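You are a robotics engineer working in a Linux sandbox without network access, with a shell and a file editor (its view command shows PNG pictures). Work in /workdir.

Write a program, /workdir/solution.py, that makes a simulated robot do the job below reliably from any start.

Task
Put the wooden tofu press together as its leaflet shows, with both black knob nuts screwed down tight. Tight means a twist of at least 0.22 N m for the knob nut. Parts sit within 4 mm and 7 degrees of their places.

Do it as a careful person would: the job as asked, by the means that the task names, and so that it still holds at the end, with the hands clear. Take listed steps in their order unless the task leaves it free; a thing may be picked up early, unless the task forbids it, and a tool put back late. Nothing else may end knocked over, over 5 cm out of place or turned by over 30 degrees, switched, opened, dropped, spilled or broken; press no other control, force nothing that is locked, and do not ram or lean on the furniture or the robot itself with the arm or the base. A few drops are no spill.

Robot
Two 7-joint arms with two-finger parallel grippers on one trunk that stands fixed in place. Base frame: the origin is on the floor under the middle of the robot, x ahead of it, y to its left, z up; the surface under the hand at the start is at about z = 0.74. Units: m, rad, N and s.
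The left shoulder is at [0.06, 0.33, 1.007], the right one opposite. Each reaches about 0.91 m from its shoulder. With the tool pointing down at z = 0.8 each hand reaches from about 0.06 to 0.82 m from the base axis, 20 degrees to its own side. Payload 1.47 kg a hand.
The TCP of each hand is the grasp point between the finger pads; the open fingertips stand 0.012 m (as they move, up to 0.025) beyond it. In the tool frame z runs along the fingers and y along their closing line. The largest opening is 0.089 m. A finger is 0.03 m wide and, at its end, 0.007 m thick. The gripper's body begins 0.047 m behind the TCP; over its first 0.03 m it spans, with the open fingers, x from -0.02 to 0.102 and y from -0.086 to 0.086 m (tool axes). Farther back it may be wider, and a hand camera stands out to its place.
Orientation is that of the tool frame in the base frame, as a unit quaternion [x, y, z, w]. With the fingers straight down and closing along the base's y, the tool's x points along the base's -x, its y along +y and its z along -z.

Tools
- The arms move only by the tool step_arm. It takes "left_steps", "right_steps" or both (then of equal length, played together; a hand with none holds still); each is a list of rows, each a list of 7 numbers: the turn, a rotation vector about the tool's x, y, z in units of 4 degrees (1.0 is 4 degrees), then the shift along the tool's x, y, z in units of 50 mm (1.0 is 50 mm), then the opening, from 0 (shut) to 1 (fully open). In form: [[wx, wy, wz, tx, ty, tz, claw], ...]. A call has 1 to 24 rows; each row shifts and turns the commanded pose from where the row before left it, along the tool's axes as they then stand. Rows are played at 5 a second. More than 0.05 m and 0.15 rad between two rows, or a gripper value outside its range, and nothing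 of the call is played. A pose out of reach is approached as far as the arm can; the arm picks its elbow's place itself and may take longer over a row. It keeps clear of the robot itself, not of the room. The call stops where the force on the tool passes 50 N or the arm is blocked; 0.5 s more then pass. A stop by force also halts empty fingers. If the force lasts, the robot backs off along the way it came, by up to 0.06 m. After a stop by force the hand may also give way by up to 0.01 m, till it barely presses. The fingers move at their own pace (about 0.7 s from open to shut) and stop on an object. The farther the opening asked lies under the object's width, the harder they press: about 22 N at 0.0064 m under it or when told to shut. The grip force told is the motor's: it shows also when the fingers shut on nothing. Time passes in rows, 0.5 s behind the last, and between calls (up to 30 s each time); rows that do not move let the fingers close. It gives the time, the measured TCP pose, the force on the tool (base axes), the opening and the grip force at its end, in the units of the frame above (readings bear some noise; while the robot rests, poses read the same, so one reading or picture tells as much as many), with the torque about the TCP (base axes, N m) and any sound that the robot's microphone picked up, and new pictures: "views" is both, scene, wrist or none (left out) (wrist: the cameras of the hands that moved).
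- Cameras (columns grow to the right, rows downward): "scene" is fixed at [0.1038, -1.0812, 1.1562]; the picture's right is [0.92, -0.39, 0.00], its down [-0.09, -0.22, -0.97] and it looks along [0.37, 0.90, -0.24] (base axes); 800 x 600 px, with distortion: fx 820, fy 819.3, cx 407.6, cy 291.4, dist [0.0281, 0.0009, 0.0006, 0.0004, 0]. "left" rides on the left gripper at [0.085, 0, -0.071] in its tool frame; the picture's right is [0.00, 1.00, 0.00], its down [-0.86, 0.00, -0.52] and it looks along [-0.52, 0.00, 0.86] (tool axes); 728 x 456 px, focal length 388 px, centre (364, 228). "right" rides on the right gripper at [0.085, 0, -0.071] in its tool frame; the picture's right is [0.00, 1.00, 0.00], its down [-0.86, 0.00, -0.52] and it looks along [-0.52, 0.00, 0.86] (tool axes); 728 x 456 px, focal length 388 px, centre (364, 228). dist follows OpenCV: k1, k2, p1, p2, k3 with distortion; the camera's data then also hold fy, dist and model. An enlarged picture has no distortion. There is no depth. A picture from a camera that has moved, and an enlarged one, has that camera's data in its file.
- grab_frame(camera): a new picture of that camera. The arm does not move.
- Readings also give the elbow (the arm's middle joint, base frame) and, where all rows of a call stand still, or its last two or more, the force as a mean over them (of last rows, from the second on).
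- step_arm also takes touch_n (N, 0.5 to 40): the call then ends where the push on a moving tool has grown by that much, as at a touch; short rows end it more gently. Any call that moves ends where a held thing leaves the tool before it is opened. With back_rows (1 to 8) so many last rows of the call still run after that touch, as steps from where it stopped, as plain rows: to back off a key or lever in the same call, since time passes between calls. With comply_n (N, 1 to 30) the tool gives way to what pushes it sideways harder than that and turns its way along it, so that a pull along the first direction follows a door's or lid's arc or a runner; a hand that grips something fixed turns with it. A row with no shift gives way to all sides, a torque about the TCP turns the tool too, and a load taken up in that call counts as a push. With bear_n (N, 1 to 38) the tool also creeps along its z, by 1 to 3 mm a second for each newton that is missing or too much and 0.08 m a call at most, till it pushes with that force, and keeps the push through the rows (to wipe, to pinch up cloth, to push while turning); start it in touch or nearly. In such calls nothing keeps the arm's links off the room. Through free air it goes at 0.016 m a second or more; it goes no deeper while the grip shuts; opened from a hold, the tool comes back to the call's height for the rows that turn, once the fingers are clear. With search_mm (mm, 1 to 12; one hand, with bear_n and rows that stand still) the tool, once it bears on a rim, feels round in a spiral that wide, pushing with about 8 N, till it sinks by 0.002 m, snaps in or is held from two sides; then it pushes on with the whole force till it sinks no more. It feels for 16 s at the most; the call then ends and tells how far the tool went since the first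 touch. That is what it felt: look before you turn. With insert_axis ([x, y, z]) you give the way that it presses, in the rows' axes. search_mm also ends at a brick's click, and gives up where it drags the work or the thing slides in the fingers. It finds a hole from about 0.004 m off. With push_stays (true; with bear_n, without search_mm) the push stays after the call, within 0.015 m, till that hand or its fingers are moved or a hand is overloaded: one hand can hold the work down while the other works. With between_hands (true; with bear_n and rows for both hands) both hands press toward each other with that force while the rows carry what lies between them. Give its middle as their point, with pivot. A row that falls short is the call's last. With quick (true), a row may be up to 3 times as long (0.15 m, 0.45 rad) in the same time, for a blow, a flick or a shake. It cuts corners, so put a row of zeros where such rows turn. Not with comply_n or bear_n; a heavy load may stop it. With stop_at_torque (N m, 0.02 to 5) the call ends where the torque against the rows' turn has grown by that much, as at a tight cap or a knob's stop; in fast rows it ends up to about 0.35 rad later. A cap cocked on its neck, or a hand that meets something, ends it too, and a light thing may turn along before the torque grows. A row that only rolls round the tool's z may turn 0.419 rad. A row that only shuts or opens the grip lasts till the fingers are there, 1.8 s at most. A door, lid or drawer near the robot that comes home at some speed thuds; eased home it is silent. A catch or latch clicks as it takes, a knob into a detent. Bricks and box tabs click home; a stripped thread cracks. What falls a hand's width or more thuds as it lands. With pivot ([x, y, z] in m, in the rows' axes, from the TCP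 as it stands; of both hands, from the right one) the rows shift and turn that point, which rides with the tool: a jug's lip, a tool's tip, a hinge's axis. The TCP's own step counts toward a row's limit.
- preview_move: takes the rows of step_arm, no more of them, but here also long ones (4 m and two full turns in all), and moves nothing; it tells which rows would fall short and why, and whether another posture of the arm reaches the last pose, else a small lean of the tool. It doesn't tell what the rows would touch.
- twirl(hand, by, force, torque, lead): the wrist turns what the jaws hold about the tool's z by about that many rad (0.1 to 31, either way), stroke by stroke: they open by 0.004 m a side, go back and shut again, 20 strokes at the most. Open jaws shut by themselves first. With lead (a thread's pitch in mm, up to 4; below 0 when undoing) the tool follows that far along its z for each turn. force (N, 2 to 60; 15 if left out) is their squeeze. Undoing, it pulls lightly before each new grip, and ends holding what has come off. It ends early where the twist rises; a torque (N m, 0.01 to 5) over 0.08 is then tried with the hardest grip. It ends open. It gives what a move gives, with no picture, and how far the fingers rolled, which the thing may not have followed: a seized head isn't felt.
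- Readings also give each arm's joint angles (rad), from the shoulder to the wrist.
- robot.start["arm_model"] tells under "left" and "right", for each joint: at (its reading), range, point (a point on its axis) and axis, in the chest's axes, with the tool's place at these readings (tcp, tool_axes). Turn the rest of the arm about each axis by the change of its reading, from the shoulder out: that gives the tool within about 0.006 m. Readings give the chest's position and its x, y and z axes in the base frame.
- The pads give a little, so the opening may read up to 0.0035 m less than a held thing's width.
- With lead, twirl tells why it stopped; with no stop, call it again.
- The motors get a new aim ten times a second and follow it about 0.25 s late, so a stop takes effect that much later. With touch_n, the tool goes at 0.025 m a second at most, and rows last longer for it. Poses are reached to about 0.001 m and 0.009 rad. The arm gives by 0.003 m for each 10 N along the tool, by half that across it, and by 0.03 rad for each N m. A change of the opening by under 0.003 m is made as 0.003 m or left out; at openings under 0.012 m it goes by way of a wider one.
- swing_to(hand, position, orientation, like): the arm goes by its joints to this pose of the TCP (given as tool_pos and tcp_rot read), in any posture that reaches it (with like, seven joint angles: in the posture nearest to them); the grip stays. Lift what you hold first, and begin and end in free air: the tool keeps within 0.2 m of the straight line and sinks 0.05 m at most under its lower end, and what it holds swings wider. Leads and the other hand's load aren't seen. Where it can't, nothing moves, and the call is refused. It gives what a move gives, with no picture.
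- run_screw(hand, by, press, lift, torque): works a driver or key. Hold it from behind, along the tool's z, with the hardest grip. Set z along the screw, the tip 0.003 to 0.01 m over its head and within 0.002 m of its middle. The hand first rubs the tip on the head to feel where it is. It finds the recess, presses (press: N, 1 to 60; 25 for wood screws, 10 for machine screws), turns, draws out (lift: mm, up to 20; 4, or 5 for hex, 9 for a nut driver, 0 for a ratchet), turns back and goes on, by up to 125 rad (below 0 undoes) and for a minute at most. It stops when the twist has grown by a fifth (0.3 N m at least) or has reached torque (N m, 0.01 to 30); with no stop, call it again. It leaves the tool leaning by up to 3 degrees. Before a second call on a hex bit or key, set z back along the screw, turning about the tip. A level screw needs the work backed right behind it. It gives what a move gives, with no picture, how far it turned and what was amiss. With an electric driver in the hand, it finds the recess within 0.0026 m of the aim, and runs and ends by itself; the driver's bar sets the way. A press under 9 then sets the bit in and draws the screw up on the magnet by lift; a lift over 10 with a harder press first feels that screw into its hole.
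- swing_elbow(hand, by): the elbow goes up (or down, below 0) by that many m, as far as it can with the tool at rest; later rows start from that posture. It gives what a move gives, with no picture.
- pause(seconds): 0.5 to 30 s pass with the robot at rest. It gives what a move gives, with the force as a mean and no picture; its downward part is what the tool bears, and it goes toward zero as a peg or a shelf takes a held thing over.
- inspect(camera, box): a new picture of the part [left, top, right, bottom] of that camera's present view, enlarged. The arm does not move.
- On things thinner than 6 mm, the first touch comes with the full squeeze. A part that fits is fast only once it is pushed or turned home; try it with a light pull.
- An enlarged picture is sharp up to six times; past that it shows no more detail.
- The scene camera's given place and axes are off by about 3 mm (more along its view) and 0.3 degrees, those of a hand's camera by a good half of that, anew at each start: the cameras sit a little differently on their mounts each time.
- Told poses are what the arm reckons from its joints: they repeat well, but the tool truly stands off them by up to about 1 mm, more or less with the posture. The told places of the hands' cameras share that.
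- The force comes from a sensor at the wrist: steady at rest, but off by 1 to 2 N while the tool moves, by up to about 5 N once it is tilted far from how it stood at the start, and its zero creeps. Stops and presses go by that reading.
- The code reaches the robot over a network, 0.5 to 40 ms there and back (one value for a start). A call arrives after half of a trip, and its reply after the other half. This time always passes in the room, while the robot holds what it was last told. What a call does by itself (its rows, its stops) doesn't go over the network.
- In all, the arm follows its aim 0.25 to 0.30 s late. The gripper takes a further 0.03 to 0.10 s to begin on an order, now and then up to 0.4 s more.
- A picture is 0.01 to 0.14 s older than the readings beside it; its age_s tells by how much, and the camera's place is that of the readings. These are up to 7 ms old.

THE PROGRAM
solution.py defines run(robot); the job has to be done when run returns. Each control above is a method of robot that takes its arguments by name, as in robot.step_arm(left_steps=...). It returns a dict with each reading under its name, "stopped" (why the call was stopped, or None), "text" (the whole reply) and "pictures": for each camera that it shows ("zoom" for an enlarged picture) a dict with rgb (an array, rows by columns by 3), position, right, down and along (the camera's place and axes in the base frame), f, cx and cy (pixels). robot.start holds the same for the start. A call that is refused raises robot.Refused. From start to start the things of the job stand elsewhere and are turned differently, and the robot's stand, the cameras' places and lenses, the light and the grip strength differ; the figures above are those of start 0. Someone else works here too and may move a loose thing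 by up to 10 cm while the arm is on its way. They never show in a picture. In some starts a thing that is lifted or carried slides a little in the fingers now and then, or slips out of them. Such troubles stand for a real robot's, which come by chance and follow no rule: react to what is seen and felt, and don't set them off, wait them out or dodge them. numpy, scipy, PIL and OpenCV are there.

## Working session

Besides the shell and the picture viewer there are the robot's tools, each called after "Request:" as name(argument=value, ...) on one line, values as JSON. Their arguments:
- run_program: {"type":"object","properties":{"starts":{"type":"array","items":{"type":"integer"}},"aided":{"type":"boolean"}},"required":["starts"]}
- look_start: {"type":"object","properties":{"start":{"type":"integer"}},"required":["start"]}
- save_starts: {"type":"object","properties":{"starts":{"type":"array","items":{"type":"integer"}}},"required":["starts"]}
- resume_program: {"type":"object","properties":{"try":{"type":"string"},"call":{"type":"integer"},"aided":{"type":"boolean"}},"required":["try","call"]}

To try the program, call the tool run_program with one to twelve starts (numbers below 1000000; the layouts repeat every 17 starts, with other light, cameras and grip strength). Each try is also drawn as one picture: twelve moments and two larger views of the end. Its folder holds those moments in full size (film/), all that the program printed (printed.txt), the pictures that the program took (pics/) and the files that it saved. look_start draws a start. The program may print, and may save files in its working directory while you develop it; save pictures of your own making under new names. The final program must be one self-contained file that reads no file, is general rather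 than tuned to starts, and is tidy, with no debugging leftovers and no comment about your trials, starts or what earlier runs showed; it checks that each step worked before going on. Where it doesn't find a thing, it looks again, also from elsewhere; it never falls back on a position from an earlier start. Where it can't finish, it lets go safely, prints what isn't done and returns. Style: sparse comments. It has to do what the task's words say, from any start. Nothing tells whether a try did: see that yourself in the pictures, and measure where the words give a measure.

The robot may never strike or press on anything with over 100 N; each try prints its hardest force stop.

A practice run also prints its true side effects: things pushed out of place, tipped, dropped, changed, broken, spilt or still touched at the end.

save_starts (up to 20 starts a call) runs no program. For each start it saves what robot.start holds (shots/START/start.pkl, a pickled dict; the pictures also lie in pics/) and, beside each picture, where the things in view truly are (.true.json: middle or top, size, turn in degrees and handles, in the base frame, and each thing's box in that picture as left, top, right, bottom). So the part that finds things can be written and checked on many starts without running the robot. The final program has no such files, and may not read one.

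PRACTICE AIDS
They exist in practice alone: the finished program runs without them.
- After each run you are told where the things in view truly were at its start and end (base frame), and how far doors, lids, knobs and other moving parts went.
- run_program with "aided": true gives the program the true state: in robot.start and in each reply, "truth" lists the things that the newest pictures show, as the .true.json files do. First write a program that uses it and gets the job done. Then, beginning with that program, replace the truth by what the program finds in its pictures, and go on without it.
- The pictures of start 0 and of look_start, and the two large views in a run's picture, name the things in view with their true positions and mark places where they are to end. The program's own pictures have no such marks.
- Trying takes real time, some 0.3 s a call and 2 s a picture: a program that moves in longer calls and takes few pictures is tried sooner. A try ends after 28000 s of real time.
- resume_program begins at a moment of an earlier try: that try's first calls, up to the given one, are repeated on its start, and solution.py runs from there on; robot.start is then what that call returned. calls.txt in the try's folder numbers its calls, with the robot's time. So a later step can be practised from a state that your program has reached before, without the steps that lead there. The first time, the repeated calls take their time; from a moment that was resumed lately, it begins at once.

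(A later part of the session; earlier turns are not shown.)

View /workdir/runs/002_start0/pics/001_zoom.png

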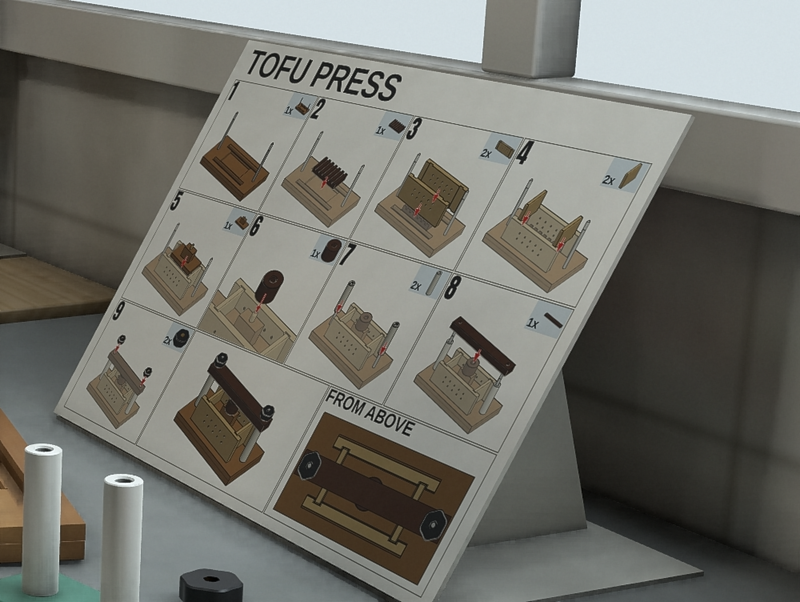

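View /workdir/runs/002_start0/pics/007_zoom.png

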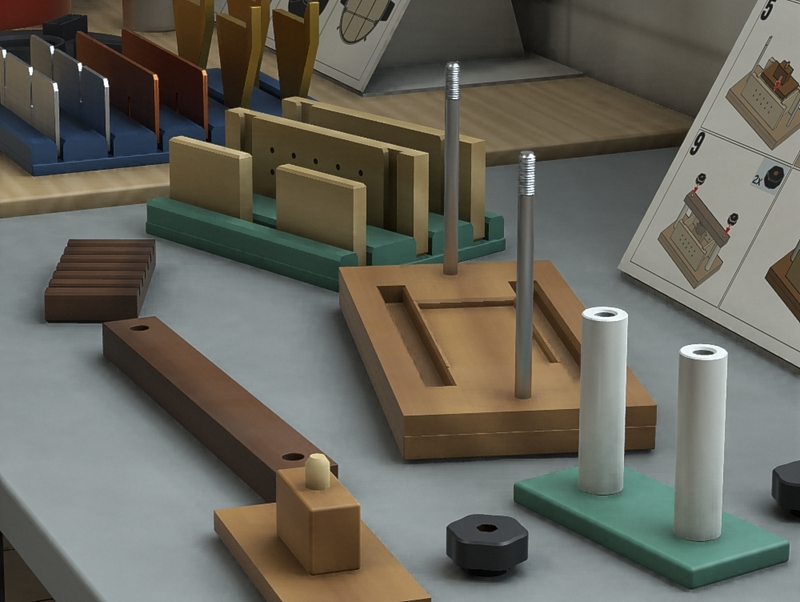

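View /workdir/runs/002_start0/film.png

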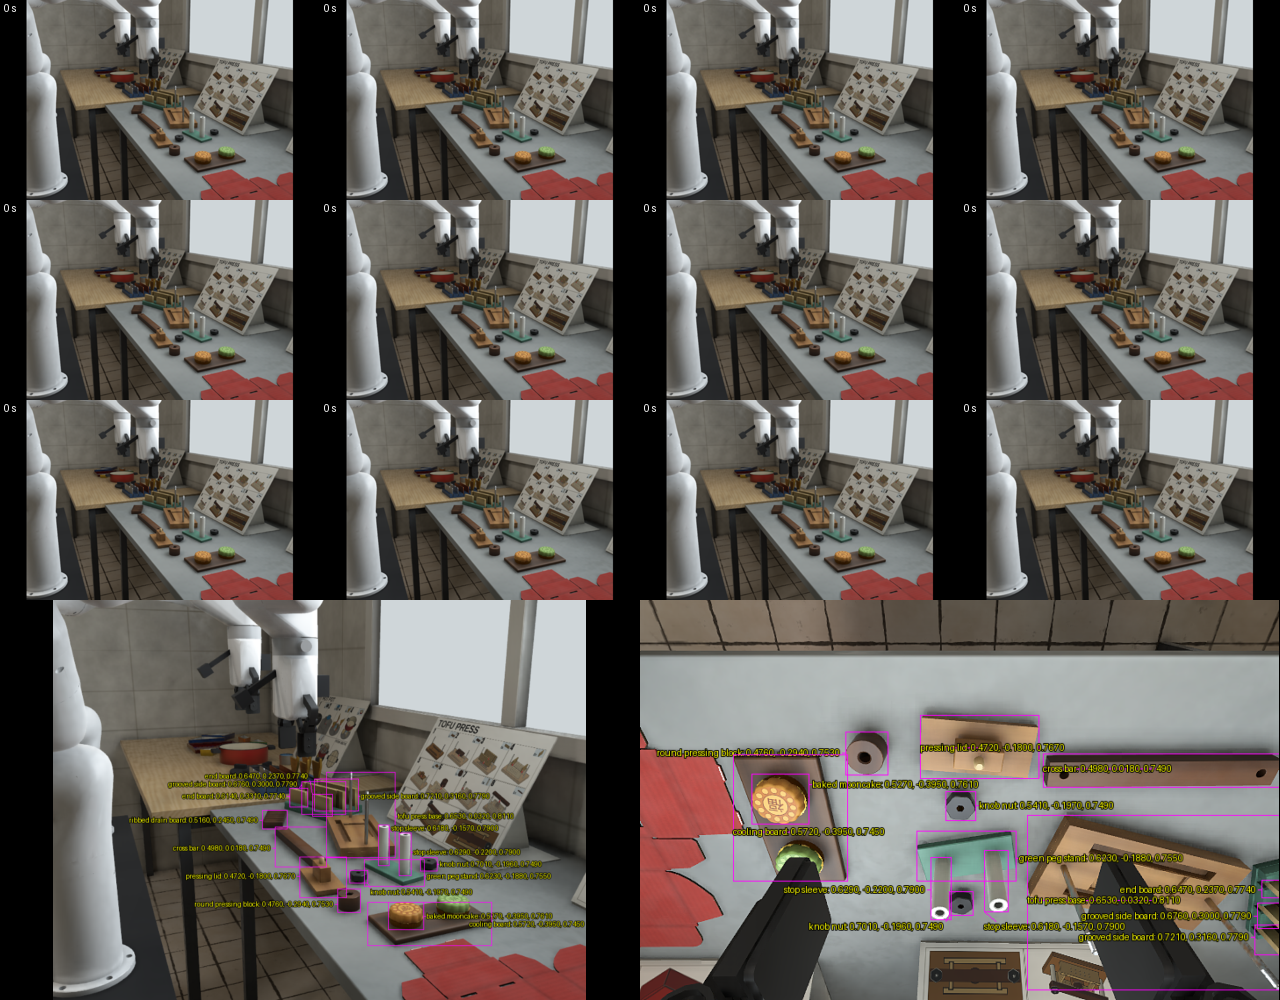

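```bash
cd /workdir; mkdir -p dev; cat > dev/layouts.py <<'EOF'
import pickle, json, numpy as np, cv2
rows=[]
for s in range(17):
    st=pickle.load(open(f'shots/{s}/start.pkl','rb'))
    th={}
    for c in ('scene','left','right'):
        for t in json.load(open(f'shots/{s}/pics/000_{c}.true.json'))['things']:
            th[(t['name'],tuple(t['centre']))]=t
    print('---',s, st['left_tool_pos'], st['right_tool_pos'], st['chest position'], st['chest axes'][0], np.round(st['pictures']['scene']['position'],2))
    for k in sorted(th):
        t=th[k]; print('  ',t['name'],t['centre'],t['size'],t['yaw'],t['foot_top_z'][0])
    P=st['pictures']
    im=np.hstack([cv2.resize(P['scene']['rgb'],(608,456)),P['right']['rgb'],P['left']['rgb']])
    rows.append(im)
for i in range(0,17,3):
    cv2.imwrite(f'dev/lay{i//3}.png',np.vstack(rows[i:i+3])[:,:,::-1])
EOF
python3 dev/layouts.py
```

```text
--- 0 [0.4308, 0.1689, 1.0506] [0.4175, -0.1994, 1.0128] [-0.0, -0.0001, 1.007] [1.0, 0.0004, 0.0] [ 0.1  -1.08  1.16]
   baked mooncake [0.527, -0.395, 0.761] [0.054, 0.054, 0.023] -100.0 0.75
   cooling board [0.572, -0.395, 0.745] [0.09, 0.18, 0.01] -90.0 0.74
   cross bar [0.498, 0.018, 0.749] [0.244, 0.03, 0.018] -90.0 0.74
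   end board [0.614, 0.331, 0.774] [0.067, 0.01, 0.052] -70.0 0.748
   end board [0.647, 0.237, 0.774] [0.067, 0.01, 0.052] -70.0 0.748
   green peg stand [0.623, -0.188, 0.755] [0.12, 0.056, 0.03] -79.0 0.74
   grooved side board [0.676, 0.3, 0.779] [0.17, 0.012, 0.062] -70.0 0.748
   grooved side board [0.721, 0.316, 0.779] [0.17, 0.012, 0.062] -70.0 0.748
   knob nut [0.541, -0.197, 0.749] [0.034, 0.034, 0.018] -5.0 0.74
   knob nut [0.701, -0.196, 0.749] [0.034, 0.034, 0.018] 103.0 0.74
   pressing lid [0.472, -0.18, 0.767] [0.117, 0.057, 0.054] -95.0 0.74
   ribbed drain board [0.516, 0.245, 0.749] [0.111, 0.051, 0.018] 66.0 0.74
   round pressing block [0.476, -0.294, 0.753] [0.038, 0.038, 0.026] 168.0 0.74
   stop sleeve [0.618, -0.157, 0.79] [0.02, 0.02, 0.081] 101.0 0.75
   stop sleeve [0.629, -0.22, 0.79] [0.02, 0.02, 0.081] 101.0 0.75
   tofu press base [0.653, 0.032, 0.811] [0.25, 0.12, 0.143] -106.0 0.74
--- 1 [0.4509, 0.1016, 1.0415] [0.4253, -0.2557, 1.0917] [0.0, 0.0001, 1.007] [1.0, 0.0004, 0.0] [ 0.24 -0.76  1.23]
   baked mooncake [0.527, -0.445, 0.761] [0.054, 0.054, 0.023] -100.0 0.75
   cooling board [0.572, -0.445, 0.745] [0.09, 0.18, 0.01] -90.0 0.74
   cross bar [0.509, -0.094, 0.749] [0.244, 0.03, 0.018] -93.0 0.74
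   end board [0.648, 0.192, 0.774] [0.067, 0.01, 0.052] -91.0 0.748
   end board [0.649, 0.292, 0.774] [0.067, 0.01, 0.052] -91.0 0.748
   green drying rack [0.696, 0.242, 0.751] [0.18, 0.136, 0.022] -91.0 0.74
   grooved side board [0.696, 0.242, 0.779] [0.17, 0.012, 0.062] -91.0 0.748
   grooved side board [0.744, 0.241, 0.779] [0.17, 0.012, 0.062] -91.0 0.748
   knob nut [0.434, -0.019, 0.749] [0.034, 0.034, 0.018] -68.0 0.74
   knob nut [0.798, -0.282, 0.749] [0.034, 0.034, 0.018] 123.0 0.74
   pressing lid [0.567, -0.313, 0.767] [0.117, 0.057, 0.054] 35.0 0.74
   ribbed drain board [0.494, 0.194, 0.749] [0.111, 0.051, 0.018] 8.0 0.74
   round pressing block [0.604, -0.215, 0.753] [0.038, 0.038, 0.026] 154.0 0.74
   stop sleeve [0.688, -0.275, 0.79] [0.02, 0.02, 0.081] 90.0 0.75
   stop sleeve [0.689, -0.211, 0.79] [0.02, 0.02, 0.081] 90.0 0.75
   tofu press base [0.639, -0.02, 0.811] [0.25, 0.12, 0.143] -98.0 0.74
--- 2 [0.4464, 0.1247, 1.0263] [0.4067, -0.2208, 1.0663] [-0.0001, -0.0001, 1.0069] [1.0, 0.0004, 0.0] [0.15 0.78 1.25]
   baked mooncake [0.527, -0.395, 0.761] [0.054, 0.054, 0.023] -100.0 0.75
   cooling board [0.572, -0.395, 0.745] [0.09, 0.18, 0.01] -90.0 0.74
   cross bar [0.519, 0.094, 0.749] [0.244, 0.03, 0.018] 92.0 0.74
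   end board [0.621, 0.351, 0.774] [0.067, 0.01, 0.052] -88.0 0.748
   end board [0.623, 0.251, 0.774] [0.067, 0.01, 0.052] -88.0 0.748
   green drying rack [0.67, 0.302, 0.751] [0.18, 0.136, 0.022] -88.0 0.74
   grooved side board [0.67, 0.302, 0.779] [0.17, 0.012, 0.062] -88.0 0.748
   grooved side board [0.718, 0.303, 0.779] [0.17, 0.012, 0.062] -88.0 0.748
   knob nut [0.519, -0.274, 0.749] [0.034, 0.034, 0.018] -23.0 0.74
   knob nut [0.537, -0.077, 0.749] [0.034, 0.034, 0.018] 102.0 0.74
   pressing lid [0.441, -0.071, 0.767] [0.117, 0.057, 0.054] 100.0 0.74
   ribbed drain board [0.487, 0.345, 0.749] [0.111, 0.051, 0.018] 19.0 0.74
   round pressing block [0.437, 0.112, 0.753] [0.038, 0.038, 0.026] 47.0 0.74
   stop sleeve [0.678, -0.183, 0.79] [0.02, 0.02, 0.081] 100.0 0.75
   stop sleeve [0.688, -0.246, 0.79] [0.02, 0.02, 0.081] 100.0 0.75
   tofu press base [0.652, 0.057, 0.811] [0.25, 0.12, 0.143] -92.0 0.74
--- 3 [0.4552, 0.2467, 0.9861] [0.564, -0.2718, 0.9986] [0.0001, -0.0001, 1.007] [1.0, 0.0004, 0.0] [0.13 1.2  1.25]
   baked mooncake [0.477, -0.345, 0.761] [0.054, 0.054, 0.023] -100.0 0.75
   cooling board [0.522, -0.345, 0.745] [0.09, 0.18, 0.01] -90.0 0.74
   cross bar [0.387, 0.087, 0.749] [0.244, 0.03, 0.018] -88.0 0.74
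   end board [0.549, 0.412, 0.774] [0.067, 0.01, 0.052] -86.0 0.748
   end board [0.556, 0.313, 0.774] [0.067, 0.01, 0.052] -86.0 0.748
   green tea mooncake [0.567, -0.345, 0.761] [0.054, 0.054, 0.023] -75.0 0.75
   grooved side board [0.6, 0.366, 0.779] [0.17, 0.012, 0.062] -86.0 0.748
   grooved side board [0.648, 0.369, 0.779] [0.17, 0.012, 0.062] -86.0 0.748
   knob nut [0.649, -0.068, 0.749] [0.034, 0.034, 0.018] -119.0 0.74
   knob nut [0.75, -0.102, 0.749] [0.034, 0.034, 0.018] -86.0 0.74
   pressing lid [0.469, -0.173, 0.767] [0.117, 0.057, 0.054] -77.0 0.74
   ribbed drain board [0.461, 0.398, 0.749] [0.111, 0.051, 0.018] 61.0 0.74
   round pressing block [0.445, 0.147, 0.753] [0.038, 0.038, 0.026] -111.0 0.74
   stop sleeve [0.573, -0.209, 0.79] [0.02, 0.02, 0.081] 66.0 0.75
   stop sleeve [0.599, -0.151, 0.79] [0.02, 0.02, 0.081] 66.0 0.75
   tofu press base [0.605, 0.114, 0.811] [0.25, 0.12, 0.143] -97.0 0.74
--- 4 [0.4349, 0.1575, 1.0585] [0.4292, -0.1729, 1.0762] [0.0, -0.0002, 1.0071] [1.0, 0.0004, 0.0] [0.19 0.83 1.17]
   baked mooncake [0.527, -0.395, 0.761] [0.054, 0.054, 0.023] -100.0 0.75
   cooling board [0.572, -0.395, 0.745] [0.09, 0.18, 0.01] -90.0 0.74
   cross bar [0.47, 0.012, 0.749] [0.244, 0.03, 0.018] -98.0 0.74
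   end board [0.548, 0.36, 0.774] [0.067, 0.01, 0.052] -83.0 0.748
   end board [0.561, 0.26, 0.774] [0.067, 0.01, 0.052] -83.0 0.748
   green drying rack [0.602, 0.316, 0.751] [0.18, 0.136, 0.022] -83.0 0.74
   grooved side board [0.602, 0.316, 0.779] [0.17, 0.012, 0.062] -83.0 0.748
   grooved side board [0.649, 0.322, 0.779] [0.17, 0.012, 0.062] -83.0 0.748
   knob nut [0.555, 0.099, 0.749] [0.034, 0.034, 0.018] 154.0 0.74
   knob nut [0.644, -0.313, 0.749] [0.034, 0.034, 0.018] 162.0 0.74
   pressing lid [0.508, -0.265, 0.767] [0.117, 0.057, 0.054] -177.0 0.74
   ribbed drain board [0.803, 0.355, 0.749] [0.111, 0.051, 0.018] -62.0 0.74
   round pressing block [0.59, -0.145, 0.753] [0.038, 0.038, 0.026] 90.0 0.74
   stop sleeve [0.708, -0.243, 0.79] [0.02, 0.02, 0.081] 86.0 0.75
   stop sleeve [0.712, -0.179, 0.79] [0.02, 0.02, 0.081] 86.0 0.75
   tofu press base [0.671, 0.068, 0.811] [0.25, 0.12, 0.143] -87.0 0.74
--- 5 [0.4385, 0.1467, 1.0043] [0.4363, -0.1544, 1.0333] [0.0001, 0.0001, 1.007] [1.0, 0.0004, 0.0] [0.17 0.82 1.15]
   baked mooncake [0.527, -0.345, 0.761] [0.054, 0.054, 0.023] -100.0 0.75
   cooling board [0.572, -0.345, 0.745] [0.09, 0.18, 0.01] -90.0 0.74
   cross bar [0.461, 0.145, 0.749] [0.244, 0.03, 0.018] 58.0 0.74
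   end board [0.596, 0.294, 0.774] [0.067, 0.01, 0.052] -92.0 0.748
   end board [0.599, 0.394, 0.774] [0.067, 0.01, 0.052] -92.0 0.748
   green tea mooncake [0.617, -0.345, 0.761] [0.054, 0.054, 0.023] -75.0 0.75
   grooved side board [0.646, 0.342, 0.779] [0.17, 0.012, 0.062] -92.0 0.748
   grooved side board [0.694, 0.34, 0.779] [0.17, 0.012, 0.062] -92.0 0.748
   knob nut [0.448, -0.25, 0.749] [0.034, 0.034, 0.018] 37.0 0.74
   knob nut [0.471, -0.031, 0.749] [0.034, 0.034, 0.018] -9.0 0.74
   pressing lid [0.497, -0.122, 0.767] [0.117, 0.057, 0.054] -2.0 0.74
   ribbed drain board [0.444, 0.366, 0.749] [0.111, 0.051, 0.018] 101.0 0.74
   round pressing block [0.74, -0.019, 0.753] [0.038, 0.038, 0.026] -119.0 0.74
   stop sleeve [0.675, -0.113, 0.79] [0.02, 0.02, 0.081] 105.0 0.75
   stop sleeve [0.691, -0.175, 0.79] [0.02, 0.02, 0.081] 105.0 0.75
   tofu press base [0.63, 0.091, 0.811] [0.25, 0.12, 0.143] -88.0 0.74
--- 6 [0.4259, 0.1808, 1.0675] [0.4388, -0.1461, 1.0194] [0.0003, -0.0002, 1.0071] [1.0, 0.0004, 0.0] [-0.1   1.05  1.34]
   baked mooncake [0.577, -0.345, 0.761] [0.054, 0.054, 0.023] -100.0 0.75
   cooling board [0.622, -0.345, 0.745] [0.09, 0.18, 0.01] -90.0 0.74
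   cross bar [0.473, 0.135, 0.749] [0.244, 0.03, 0.018] -101.0 0.74
   end board [0.644, 0.305, 0.774] [0.067, 0.01, 0.052] -90.0 0.748
   end board [0.644, 0.405, 0.774] [0.067, 0.01, 0.052] -90.0 0.748
   green tea mooncake [0.667, -0.345, 0.761] [0.054, 0.054, 0.023] -75.0 0.75
   grooved side board [0.692, 0.355, 0.779] [0.17, 0.012, 0.062] -90.0 0.748
   grooved side board [0.74, 0.355, 0.779] [0.17, 0.012, 0.062] -90.0 0.748
   knob nut [0.524, -0.062, 0.749] [0.034, 0.034, 0.018] 73.0 0.74
   knob nut [0.592, -0.068, 0.749] [0.034, 0.034, 0.018] 12.0 0.74
   pressing lid [0.564, 0.056, 0.767] [0.117, 0.057, 0.054] 98.0 0.74
   ribbed drain board [0.496, 0.374, 0.749] [0.111, 0.051, 0.018] 69.0 0.74
   round pressing block [0.864, -0.149, 0.753] [0.038, 0.038, 0.026] 35.0 0.74
   stop sleeve [0.723, -0.133, 0.79] [0.02, 0.02, 0.081] 100.0 0.75
   stop sleeve [0.735, -0.196, 0.79] [0.02, 0.02, 0.081] 100.0 0.75
   tofu press base [0.721, 0.112, 0.811] [0.25, 0.12, 0.143] 111.0 0.74
--- 7 [0.4636, 0.6518, 0.9882] [0.4299, -0.1731, 1.0079] [0.0, 0.0001, 1.007] [1.0, 0.0004, 0.0] [-0.28  1.14  1.32]
   copper divider [0.687, 0.585, 0.784] [0.176, 0.003, 0.052] -90.0 0.758
   cross bar [0.547, 0.133, 0.749] [0.244, 0.03, 0.018] 91.0 0.74
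   end board [0.675, 0.356, 0.774] [0.067, 0.01, 0.052] -87.0 0.748
   end board [0.679, 0.256, 0.774] [0.067, 0.01, 0.052] -87.0 0.748
   grooved side board [0.725, 0.309, 0.779] [0.17, 0.012, 0.062] -87.0 0.748
   grooved side board [0.773, 0.311, 0.779] [0.17, 0.012, 0.062] -87.0 0.748
   knob nut [0.611, -0.238, 0.749] [0.034, 0.034, 0.018] 100.0 0.74
   knob nut [0.77, -0.303, 0.749] [0.034, 0.034, 0.018] 173.0 0.74
   pressing lid [0.523, -0.17, 0.767] [0.117, 0.057, 0.054] 65.0 0.74
   ribbed drain board [0.512, 0.337, 0.749] [0.111, 0.051, 0.018] -101.0 0.74
   round pressing block [0.886, -0.25, 0.753] [0.038, 0.038, 0.026] 101.0 0.74
   silver divider [0.617, 0.585, 0.784] [0.176, 0.003, 0.052] -90.0 0.758
   silver divider [0.652, 0.585, 0.784] [0.176, 0.003, 0.052] -90.0 0.758
   stop sleeve [0.732, -0.152, 0.79] [0.02, 0.02, 0.081] 95.0 0.75
   stop sleeve [0.738, -0.216, 0.79] [0.02, 0.02, 0.081] 95.0 0.75
   tofu press base [0.703, 0.058, 0.811] [0.25, 0.12, 0.143] -113.0 0.74
--- 8 [0.4288, 0.1737, 1.0513] [0.467, -0.2923, 0.9892] [0.0001, 0.0002, 1.0069] [1.0, 0.0004, 0.0] [0.11 0.77 1.13]
   baked mooncake [0.527, -0.395, 0.761] [0.054, 0.054, 0.023] -100.0 0.75
   cooling board [0.572, -0.395, 0.745] [0.09, 0.18, 0.01] -90.0 0.74
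   cross bar [0.482, 0.123, 0.749] [0.244, 0.03, 0.018] -90.0 0.74
   end board [0.604, 0.25, 0.774] [0.067, 0.01, 0.052] -103.0 0.748
   end board [0.627, 0.348, 0.774] [0.067, 0.01, 0.052] -103.0 0.748
   green tea mooncake [0.617, -0.395, 0.761] [0.054, 0.054, 0.023] -75.0 0.75
   grooved side board [0.662, 0.288, 0.779] [0.17, 0.012, 0.062] -103.0 0.748
   grooved side board [0.709, 0.277, 0.779] [0.17, 0.012, 0.062] -103.0 0.748
   knob nut [0.527, -0.047, 0.749] [0.034, 0.034, 0.018] -179.0 0.74
   knob nut [0.691, -0.226, 0.749] [0.034, 0.034, 0.018] 132.0 0.74
   pressing lid [0.479, -0.237, 0.767] [0.117, 0.057, 0.054] 90.0 0.74
   ribbed drain board [0.5, 0.332, 0.749] [0.111, 0.051, 0.018] 43.0 0.74
   round pressing block [0.428, -0.1, 0.753] [0.038, 0.038, 0.026] -172.0 0.74
   stop sleeve [0.602, -0.154, 0.79] [0.02, 0.02, 0.081] 96.0 0.75
   stop sleeve [0.609, -0.218, 0.79] [0.02, 0.02, 0.081] 96.0 0.75
   tofu press base [0.659, 0.034, 0.811] [0.25, 0.12, 0.143] -78.0 0.74
--- 9 [0.4311, 0.1686, 1.0038] [0.3631, -0.1463, 1.0879] [-0.0, -0.0001, 1.007] [1.0, 0.0004, 0.0] [0.36 0.9  1.15]
   baked mooncake [0.527, -0.345, 0.761] [0.054, 0.054, 0.023] -100.0 0.75
   cooling board [0.572, -0.345, 0.745] [0.09, 0.18, 0.01] -90.0 0.74
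   cross bar [0.524, 0.08, 0.749] [0.244, 0.03, 0.018] -67.0 0.74
   end board [0.609, 0.303, 0.774] [0.067, 0.01, 0.052] -104.0 0.748
   end board [0.634, 0.399, 0.774] [0.067, 0.01, 0.052] -104.0 0.748
   green drying rack [0.668, 0.339, 0.751] [0.18, 0.136, 0.022] -104.0 0.74
   grooved side board [0.668, 0.339, 0.779] [0.17, 0.012, 0.062] -104.0 0.748
   grooved side board [0.715, 0.327, 0.779] [0.17, 0.012, 0.062] -104.0 0.748
   knob nut [0.516, -0.074, 0.749] [0.034, 0.034, 0.018] -101.0 0.74
   knob nut [0.74, -0.266, 0.749] [0.034, 0.034, 0.018] -158.0 0.74
   pressing lid [0.562, -0.213, 0.767] [0.117, 0.057, 0.054] 151.0 0.74
   ribbed drain board [0.486, 0.346, 0.749] [0.111, 0.051, 0.018] -106.0 0.74
   round pressing block [0.84, -0.168, 0.753] [0.038, 0.038, 0.026] 91.0 0.74
   stop sleeve [0.676, -0.175, 0.79] [0.02, 0.02, 0.081] 76.0 0.75
   stop sleeve [0.692, -0.113, 0.79] [0.02, 0.02, 0.081] 76.0 0.75
   tofu press base [0.686, 0.08, 0.811] [0.25, 0.12, 0.143] 87.0 0.74
--- 10 [0.4095, 0.2165, 1.0521] [0.423, -0.188, 1.0285] [-0.0, 0.0, 1.007] [1.0, 0.0004, 0.0] [-0.01  0.66  1.18]
   baked mooncake [0.577, -0.345, 0.761] [0.054, 0.054, 0.023] -100.0 0.75
   cooling board [0.622, -0.345, 0.745] [0.09, 0.18, 0.01] -90.0 0.74
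   cross bar [0.5, 0.192, 0.749] [0.244, 0.03, 0.018] -81.0 0.74
   end board [0.637, 0.318, 0.774] [0.067, 0.01, 0.052] -98.0 0.748
   end board [0.651, 0.417, 0.774] [0.067, 0.01, 0.052] -98.0 0.748
   green tea mooncake [0.667, -0.345, 0.761] [0.054, 0.054, 0.023] -75.0 0.75
   grooved side board [0.691, 0.361, 0.779] [0.17, 0.012, 0.062] -98.0 0.748
   grooved side board [0.739, 0.355, 0.779] [0.17, 0.012, 0.062] -98.0 0.748
   knob nut [0.667, -0.186, 0.749] [0.034, 0.034, 0.018] 29.0 0.74
   knob nut [0.809, -0.064, 0.749] [0.034, 0.034, 0.018] 115.0 0.74
   pressing lid [0.562, -0.16, 0.767] [0.117, 0.057, 0.054] 117.0 0.74
   ribbed drain board [0.535, 0.366, 0.749] [0.111, 0.051, 0.018] 2.0 0.74
   round pressing block [0.63, -0.038, 0.753] [0.038, 0.038, 0.026] -3.0 0.74
   stop sleeve [0.753, -0.133, 0.79] [0.02, 0.02, 0.081] 97.0 0.75
   stop sleeve [0.761, -0.197, 0.79] [0.02, 0.02, 0.081] 97.0 0.75
   tofu press base [0.696, 0.151, 0.811] [0.25, 0.12, 0.143] 2.0 0.74
--- 11 [0.4957, 0.3196, 1.0166] [0.3747, -0.1133, 1.0649] [0.0002, -0.0, 1.0071] [1.0, 0.0004, 0.0] [0.02 0.92 1.17]
   baked mooncake [0.427, -0.295, 0.761] [0.054, 0.054, 0.023] -100.0 0.75
   cross bar [0.339, 0.169, 0.749] [0.244, 0.03, 0.018] -82.0 0.74
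   end board [0.529, 0.362, 0.774] [0.067, 0.01, 0.052] -102.0 0.748
   end board [0.549, 0.46, 0.774] [0.067, 0.01, 0.052] -102.0 0.748
   green drying rack [0.587, 0.402, 0.751] [0.18, 0.136, 0.022] -102.0 0.74
   green peg stand [0.494, -0.125, 0.755] [0.12, 0.056, 0.03] -69.0 0.74
   grooved side board [0.587, 0.402, 0.779] [0.17, 0.012, 0.062] -102.0 0.748
   grooved side board [0.634, 0.392, 0.779] [0.17, 0.012, 0.062] -102.0 0.748
   knob nut [0.343, -0.207, 0.749] [0.034, 0.034, 0.018] 135.0 0.74
   knob nut [0.719, -0.143, 0.749] [0.034, 0.034, 0.018] 168.0 0.74
   pressing lid [0.351, -0.063, 0.767] [0.117, 0.057, 0.054] -86.0 0.74
   ribbed drain board [0.424, 0.387, 0.749] [0.111, 0.051, 0.018] -141.0 0.74
   round pressing block [0.648, 0.08, 0.753] [0.038, 0.038, 0.026] -123.0 0.74
   stop sleeve [0.483, -0.095, 0.79] [0.02, 0.02, 0.081] 111.0 0.75
   stop sleeve [0.506, -0.155, 0.79] [0.02, 0.02, 0.081] 111.0 0.75
   tofu press base [0.522, 0.146, 0.811] [0.25, 0.12, 0.143] 98.0 0.74
--- 12 [0.4326, 0.1642, 1.0278] [0.4279, -0.1765, 1.0802] [-0.0001, -0.0001, 1.007] [1.0, 0.0004, 0.0] [ 0.38 -0.78  1.25]
   baked mooncake [0.527, -0.395, 0.761] [0.054, 0.054, 0.023] -100.0 0.75
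   cross bar [0.483, 0.127, 0.749] [0.244, 0.03, 0.018] 117.0 0.74
   end board [0.621, 0.274, 0.774] [0.067, 0.01, 0.052] -99.0 0.748
   end board [0.636, 0.373, 0.774] [0.067, 0.01, 0.052] -99.0 0.748
   green drying rack [0.676, 0.316, 0.751] [0.18, 0.136, 0.022] -99.0 0.74
   green peg stand [0.663, -0.172, 0.755] [0.12, 0.056, 0.03] -71.0 0.74
   grooved side board [0.676, 0.316, 0.779] [0.17, 0.012, 0.062] -99.0 0.748
   grooved side board [0.723, 0.308, 0.779] [0.17, 0.012, 0.062] -99.0 0.748
   knob nut [0.433, -0.208, 0.749] [0.034, 0.034, 0.018] 179.0 0.74
   knob nut [0.749, -0.298, 0.749] [0.034, 0.034, 0.018] -41.0 0.74
   pressing lid [0.55, -0.231, 0.767] [0.117, 0.057, 0.054] -77.0 0.74
   ribbed drain board [0.477, 0.359, 0.749] [0.111, 0.051, 0.018] -60.0 0.74
   round pressing block [0.652, -0.307, 0.753] [0.038, 0.038, 0.026] 79.0 0.74
   stop sleeve [0.653, -0.142, 0.79] [0.02, 0.02, 0.081] 109.0 0.75
   stop sleeve [0.673, -0.202, 0.79] [0.02, 0.02, 0.081] 109.0 0.75
   tofu press base [0.647, 0.065, 0.811] [0.25, 0.12, 0.143] -83.0 0.74
--- 13 [0.4337, 0.1622, 0.9946] [0.42, -0.195, 1.0312] [-0.0, 0.0, 1.0069] [1.0, 0.0004, 0.0] [ 0.19 -0.77  1.06]
   baked mooncake [0.527, -0.395, 0.761] [0.054, 0.054, 0.023] -100.0 0.75
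   cross bar [0.473, 0.07, 0.749] [0.244, 0.03, 0.018] -91.0 0.74
   end board [0.593, 0.266, 0.774] [0.067, 0.01, 0.052] -101.0 0.748
   end board [0.613, 0.364, 0.774] [0.067, 0.01, 0.052] -101.0 0.748
   green drying rack [0.65, 0.306, 0.751] [0.18, 0.136, 0.022] -101.0 0.74
   green peg stand [0.631, -0.202, 0.755] [0.12, 0.056, 0.03] -82.0 0.74
   grooved side board [0.65, 0.306, 0.779] [0.17, 0.012, 0.062] -101.0 0.748
   grooved side board [0.697, 0.296, 0.779] [0.17, 0.012, 0.062] -101.0 0.748
   knob nut [0.432, -0.341, 0.749] [0.034, 0.034, 0.018] 70.0 0.74
   knob nut [0.476, -0.095, 0.749] [0.034, 0.034, 0.018] -176.0 0.74
   pressing lid [0.47, -0.187, 0.767] [0.117, 0.057, 0.054] -152.0 0.74
   ribbed drain board [0.472, 0.346, 0.749] [0.111, 0.051, 0.018] 167.0 0.74
   round pressing block [0.873, -0.106, 0.753] [0.038, 0.038, 0.026] -142.0 0.74
   stop sleeve [0.627, -0.17, 0.79] [0.02, 0.02, 0.081] 98.0 0.75
   stop sleeve [0.636, -0.234, 0.79] [0.02, 0.02, 0.081] 98.0 0.75
   tofu press base [0.596, 0.055, 0.811] [0.25, 0.12, 0.143] -101.0 0.74
--- 14 [0.4621, 0.0269, 1.0346] [0.3572, -0.2942, 1.0946] [0.0001, 0.0, 1.0069] [1.0, 0.0004, 0.0] [ 0.09 -0.76  1.29]
   baked mooncake [0.527, -0.445, 0.761] [0.054, 0.054, 0.023] -100.0 0.75
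   cooling board [0.572, -0.445, 0.745] [0.09, 0.18, 0.01] -90.0 0.74
   cross bar [0.477, 0.005, 0.749] [0.244, 0.03, 0.018] -89.0 0.74
   end board [0.552, 0.132, 0.774] [0.067, 0.01, 0.052] -101.0 0.748
   end board [0.571, 0.231, 0.774] [0.067, 0.01, 0.052] -101.0 0.748
   green drying rack [0.609, 0.172, 0.751] [0.18, 0.136, 0.022] -101.0 0.74
   grooved side board [0.609, 0.172, 0.779] [0.17, 0.012, 0.062] -101.0 0.748
   grooved side board [0.656, 0.163, 0.779] [0.17, 0.012, 0.062] -101.0 0.748
   knob nut [0.403, -0.024, 0.749] [0.034, 0.034, 0.018] -13.0 0.74
   knob nut [0.729, -0.386, 0.749] [0.034, 0.034, 0.018] -118.0 0.74
   pressing lid [0.474, -0.304, 0.767] [0.117, 0.057, 0.054] -44.0 0.74
   ribbed drain board [0.447, 0.26, 0.749] [0.111, 0.051, 0.018] 97.0 0.74
   round pressing block [0.489, -0.194, 0.753] [0.038, 0.038, 0.026] -69.0 0.74
   stop sleeve [0.736, -0.211, 0.79] [0.02, 0.02, 0.081] 92.0 0.75
   stop sleeve [0.737, -0.274, 0.79] [0.02, 0.02, 0.081] 92.0 0.75
   tofu press base [0.642, -0.077, 0.811] [0.25, 0.12, 0.143] -176.0 0.74
--- 15 [0.5782, 0.2803, 0.9845] [0.3781, -0.1017, 1.0686] [-0.0001, 0.0, 1.0069] [1.0, 0.0, 0.0] [-0.05  0.68  1.08]
   brass stove leg [0.712, 0.589, 0.804] [0.07, 0.007, 0.092] -90.0 0.758
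   cross bar [0.467, 0.161, 0.749] [0.244, 0.03, 0.018] -90.0 0.74
   end board [0.605, 0.325, 0.774] [0.067, 0.01, 0.052] -98.0 0.748
   end board [0.618, 0.424, 0.774] [0.067, 0.01, 0.052] -98.0 0.748
   green drying rack [0.659, 0.368, 0.751] [0.18, 0.136, 0.022] -98.0 0.74
   grooved side board [0.659, 0.368, 0.779] [0.17, 0.012, 0.062] -98.0 0.748
   grooved side board [0.707, 0.361, 0.779] [0.17, 0.012, 0.062] -98.0 0.748
   knob nut [0.477, -0.25, 0.749] [0.034, 0.034, 0.018] 145.0 0.74
   knob nut [0.539, 0.004, 0.749] [0.034, 0.034, 0.018] -74.0 0.74
   pressing lid [0.545, -0.145, 0.767] [0.117, 0.057, 0.054] -24.0 0.74
   ribbed drain board [0.479, 0.377, 0.749] [0.111, 0.051, 0.018] 89.0 0.74
   round pressing block [0.775, -0.153, 0.753] [0.038, 0.038, 0.026] 12.0 0.74
   stop sleeve [0.662, -0.103, 0.79] [0.02, 0.02, 0.081] 103.0 0.75
   stop sleeve [0.677, -0.165, 0.79] [0.02, 0.02, 0.081] 103.0 0.75
   tofu press base [0.666, 0.112, 0.811] [0.25, 0.12, 0.143] -81.0 0.74
   tofu press leaflet [0.893, 0.128, 0.873] [0.42, 0.193, 0.265] -85.0 0.74
--- 16 [0.4431, 0.1344, 1.0242] [0.4122, -0.211, 1.055] [0.0001, 0.0002, 1.007] [1.0, 0.0004, 0.0] [ 0.11 -0.69  1.08]
   baked mooncake [0.577, -0.395, 0.761] [0.054, 0.054, 0.023] -100.0 0.75
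   cooling board [0.622, -0.395, 0.745] [0.09, 0.18, 0.01] -90.0 0.74
   cross bar [0.552, 0.04, 0.749] [0.244, 0.03, 0.018] -88.0 0.74
   end board [0.7, 0.255, 0.774] [0.067, 0.01, 0.052] -92.0 0.748
   end board [0.704, 0.355, 0.774] [0.067, 0.01, 0.052] -92.0 0.748
   green peg stand [0.681, -0.175, 0.755] [0.12, 0.056, 0.03] -121.0 0.74
   grooved side board [0.75, 0.303, 0.779] [0.17, 0.012, 0.062] -92.0 0.748
   grooved side board [0.798, 0.301, 0.779] [0.17, 0.012, 0.062] -92.0 0.748
   knob nut [0.568, -0.297, 0.749] [0.034, 0.034, 0.018] -27.0 0.74
   knob nut [0.806, -0.193, 0.749] [0.034, 0.034, 0.018] -89.0 0.74
   pressing lid [0.548, -0.188, 0.767] [0.117, 0.057, 0.054] -4.0 0.74
   ribbed drain board [0.604, 0.28, 0.749] [0.111, 0.051, 0.018] 130.0 0.74
   round pressing block [0.48, 0.122, 0.753] [0.038, 0.038, 0.026] 31.0 0.74
   stop sleeve [0.664, -0.203, 0.79] [0.02, 0.02, 0.081] 59.0 0.75
   stop sleeve [0.697, -0.148, 0.79] [0.02, 0.02, 0.081] 59.0 0.75
   tofu press base [0.703, 0.044, 0.811] [0.25, 0.12, 0.143] -112.0 0.74
```

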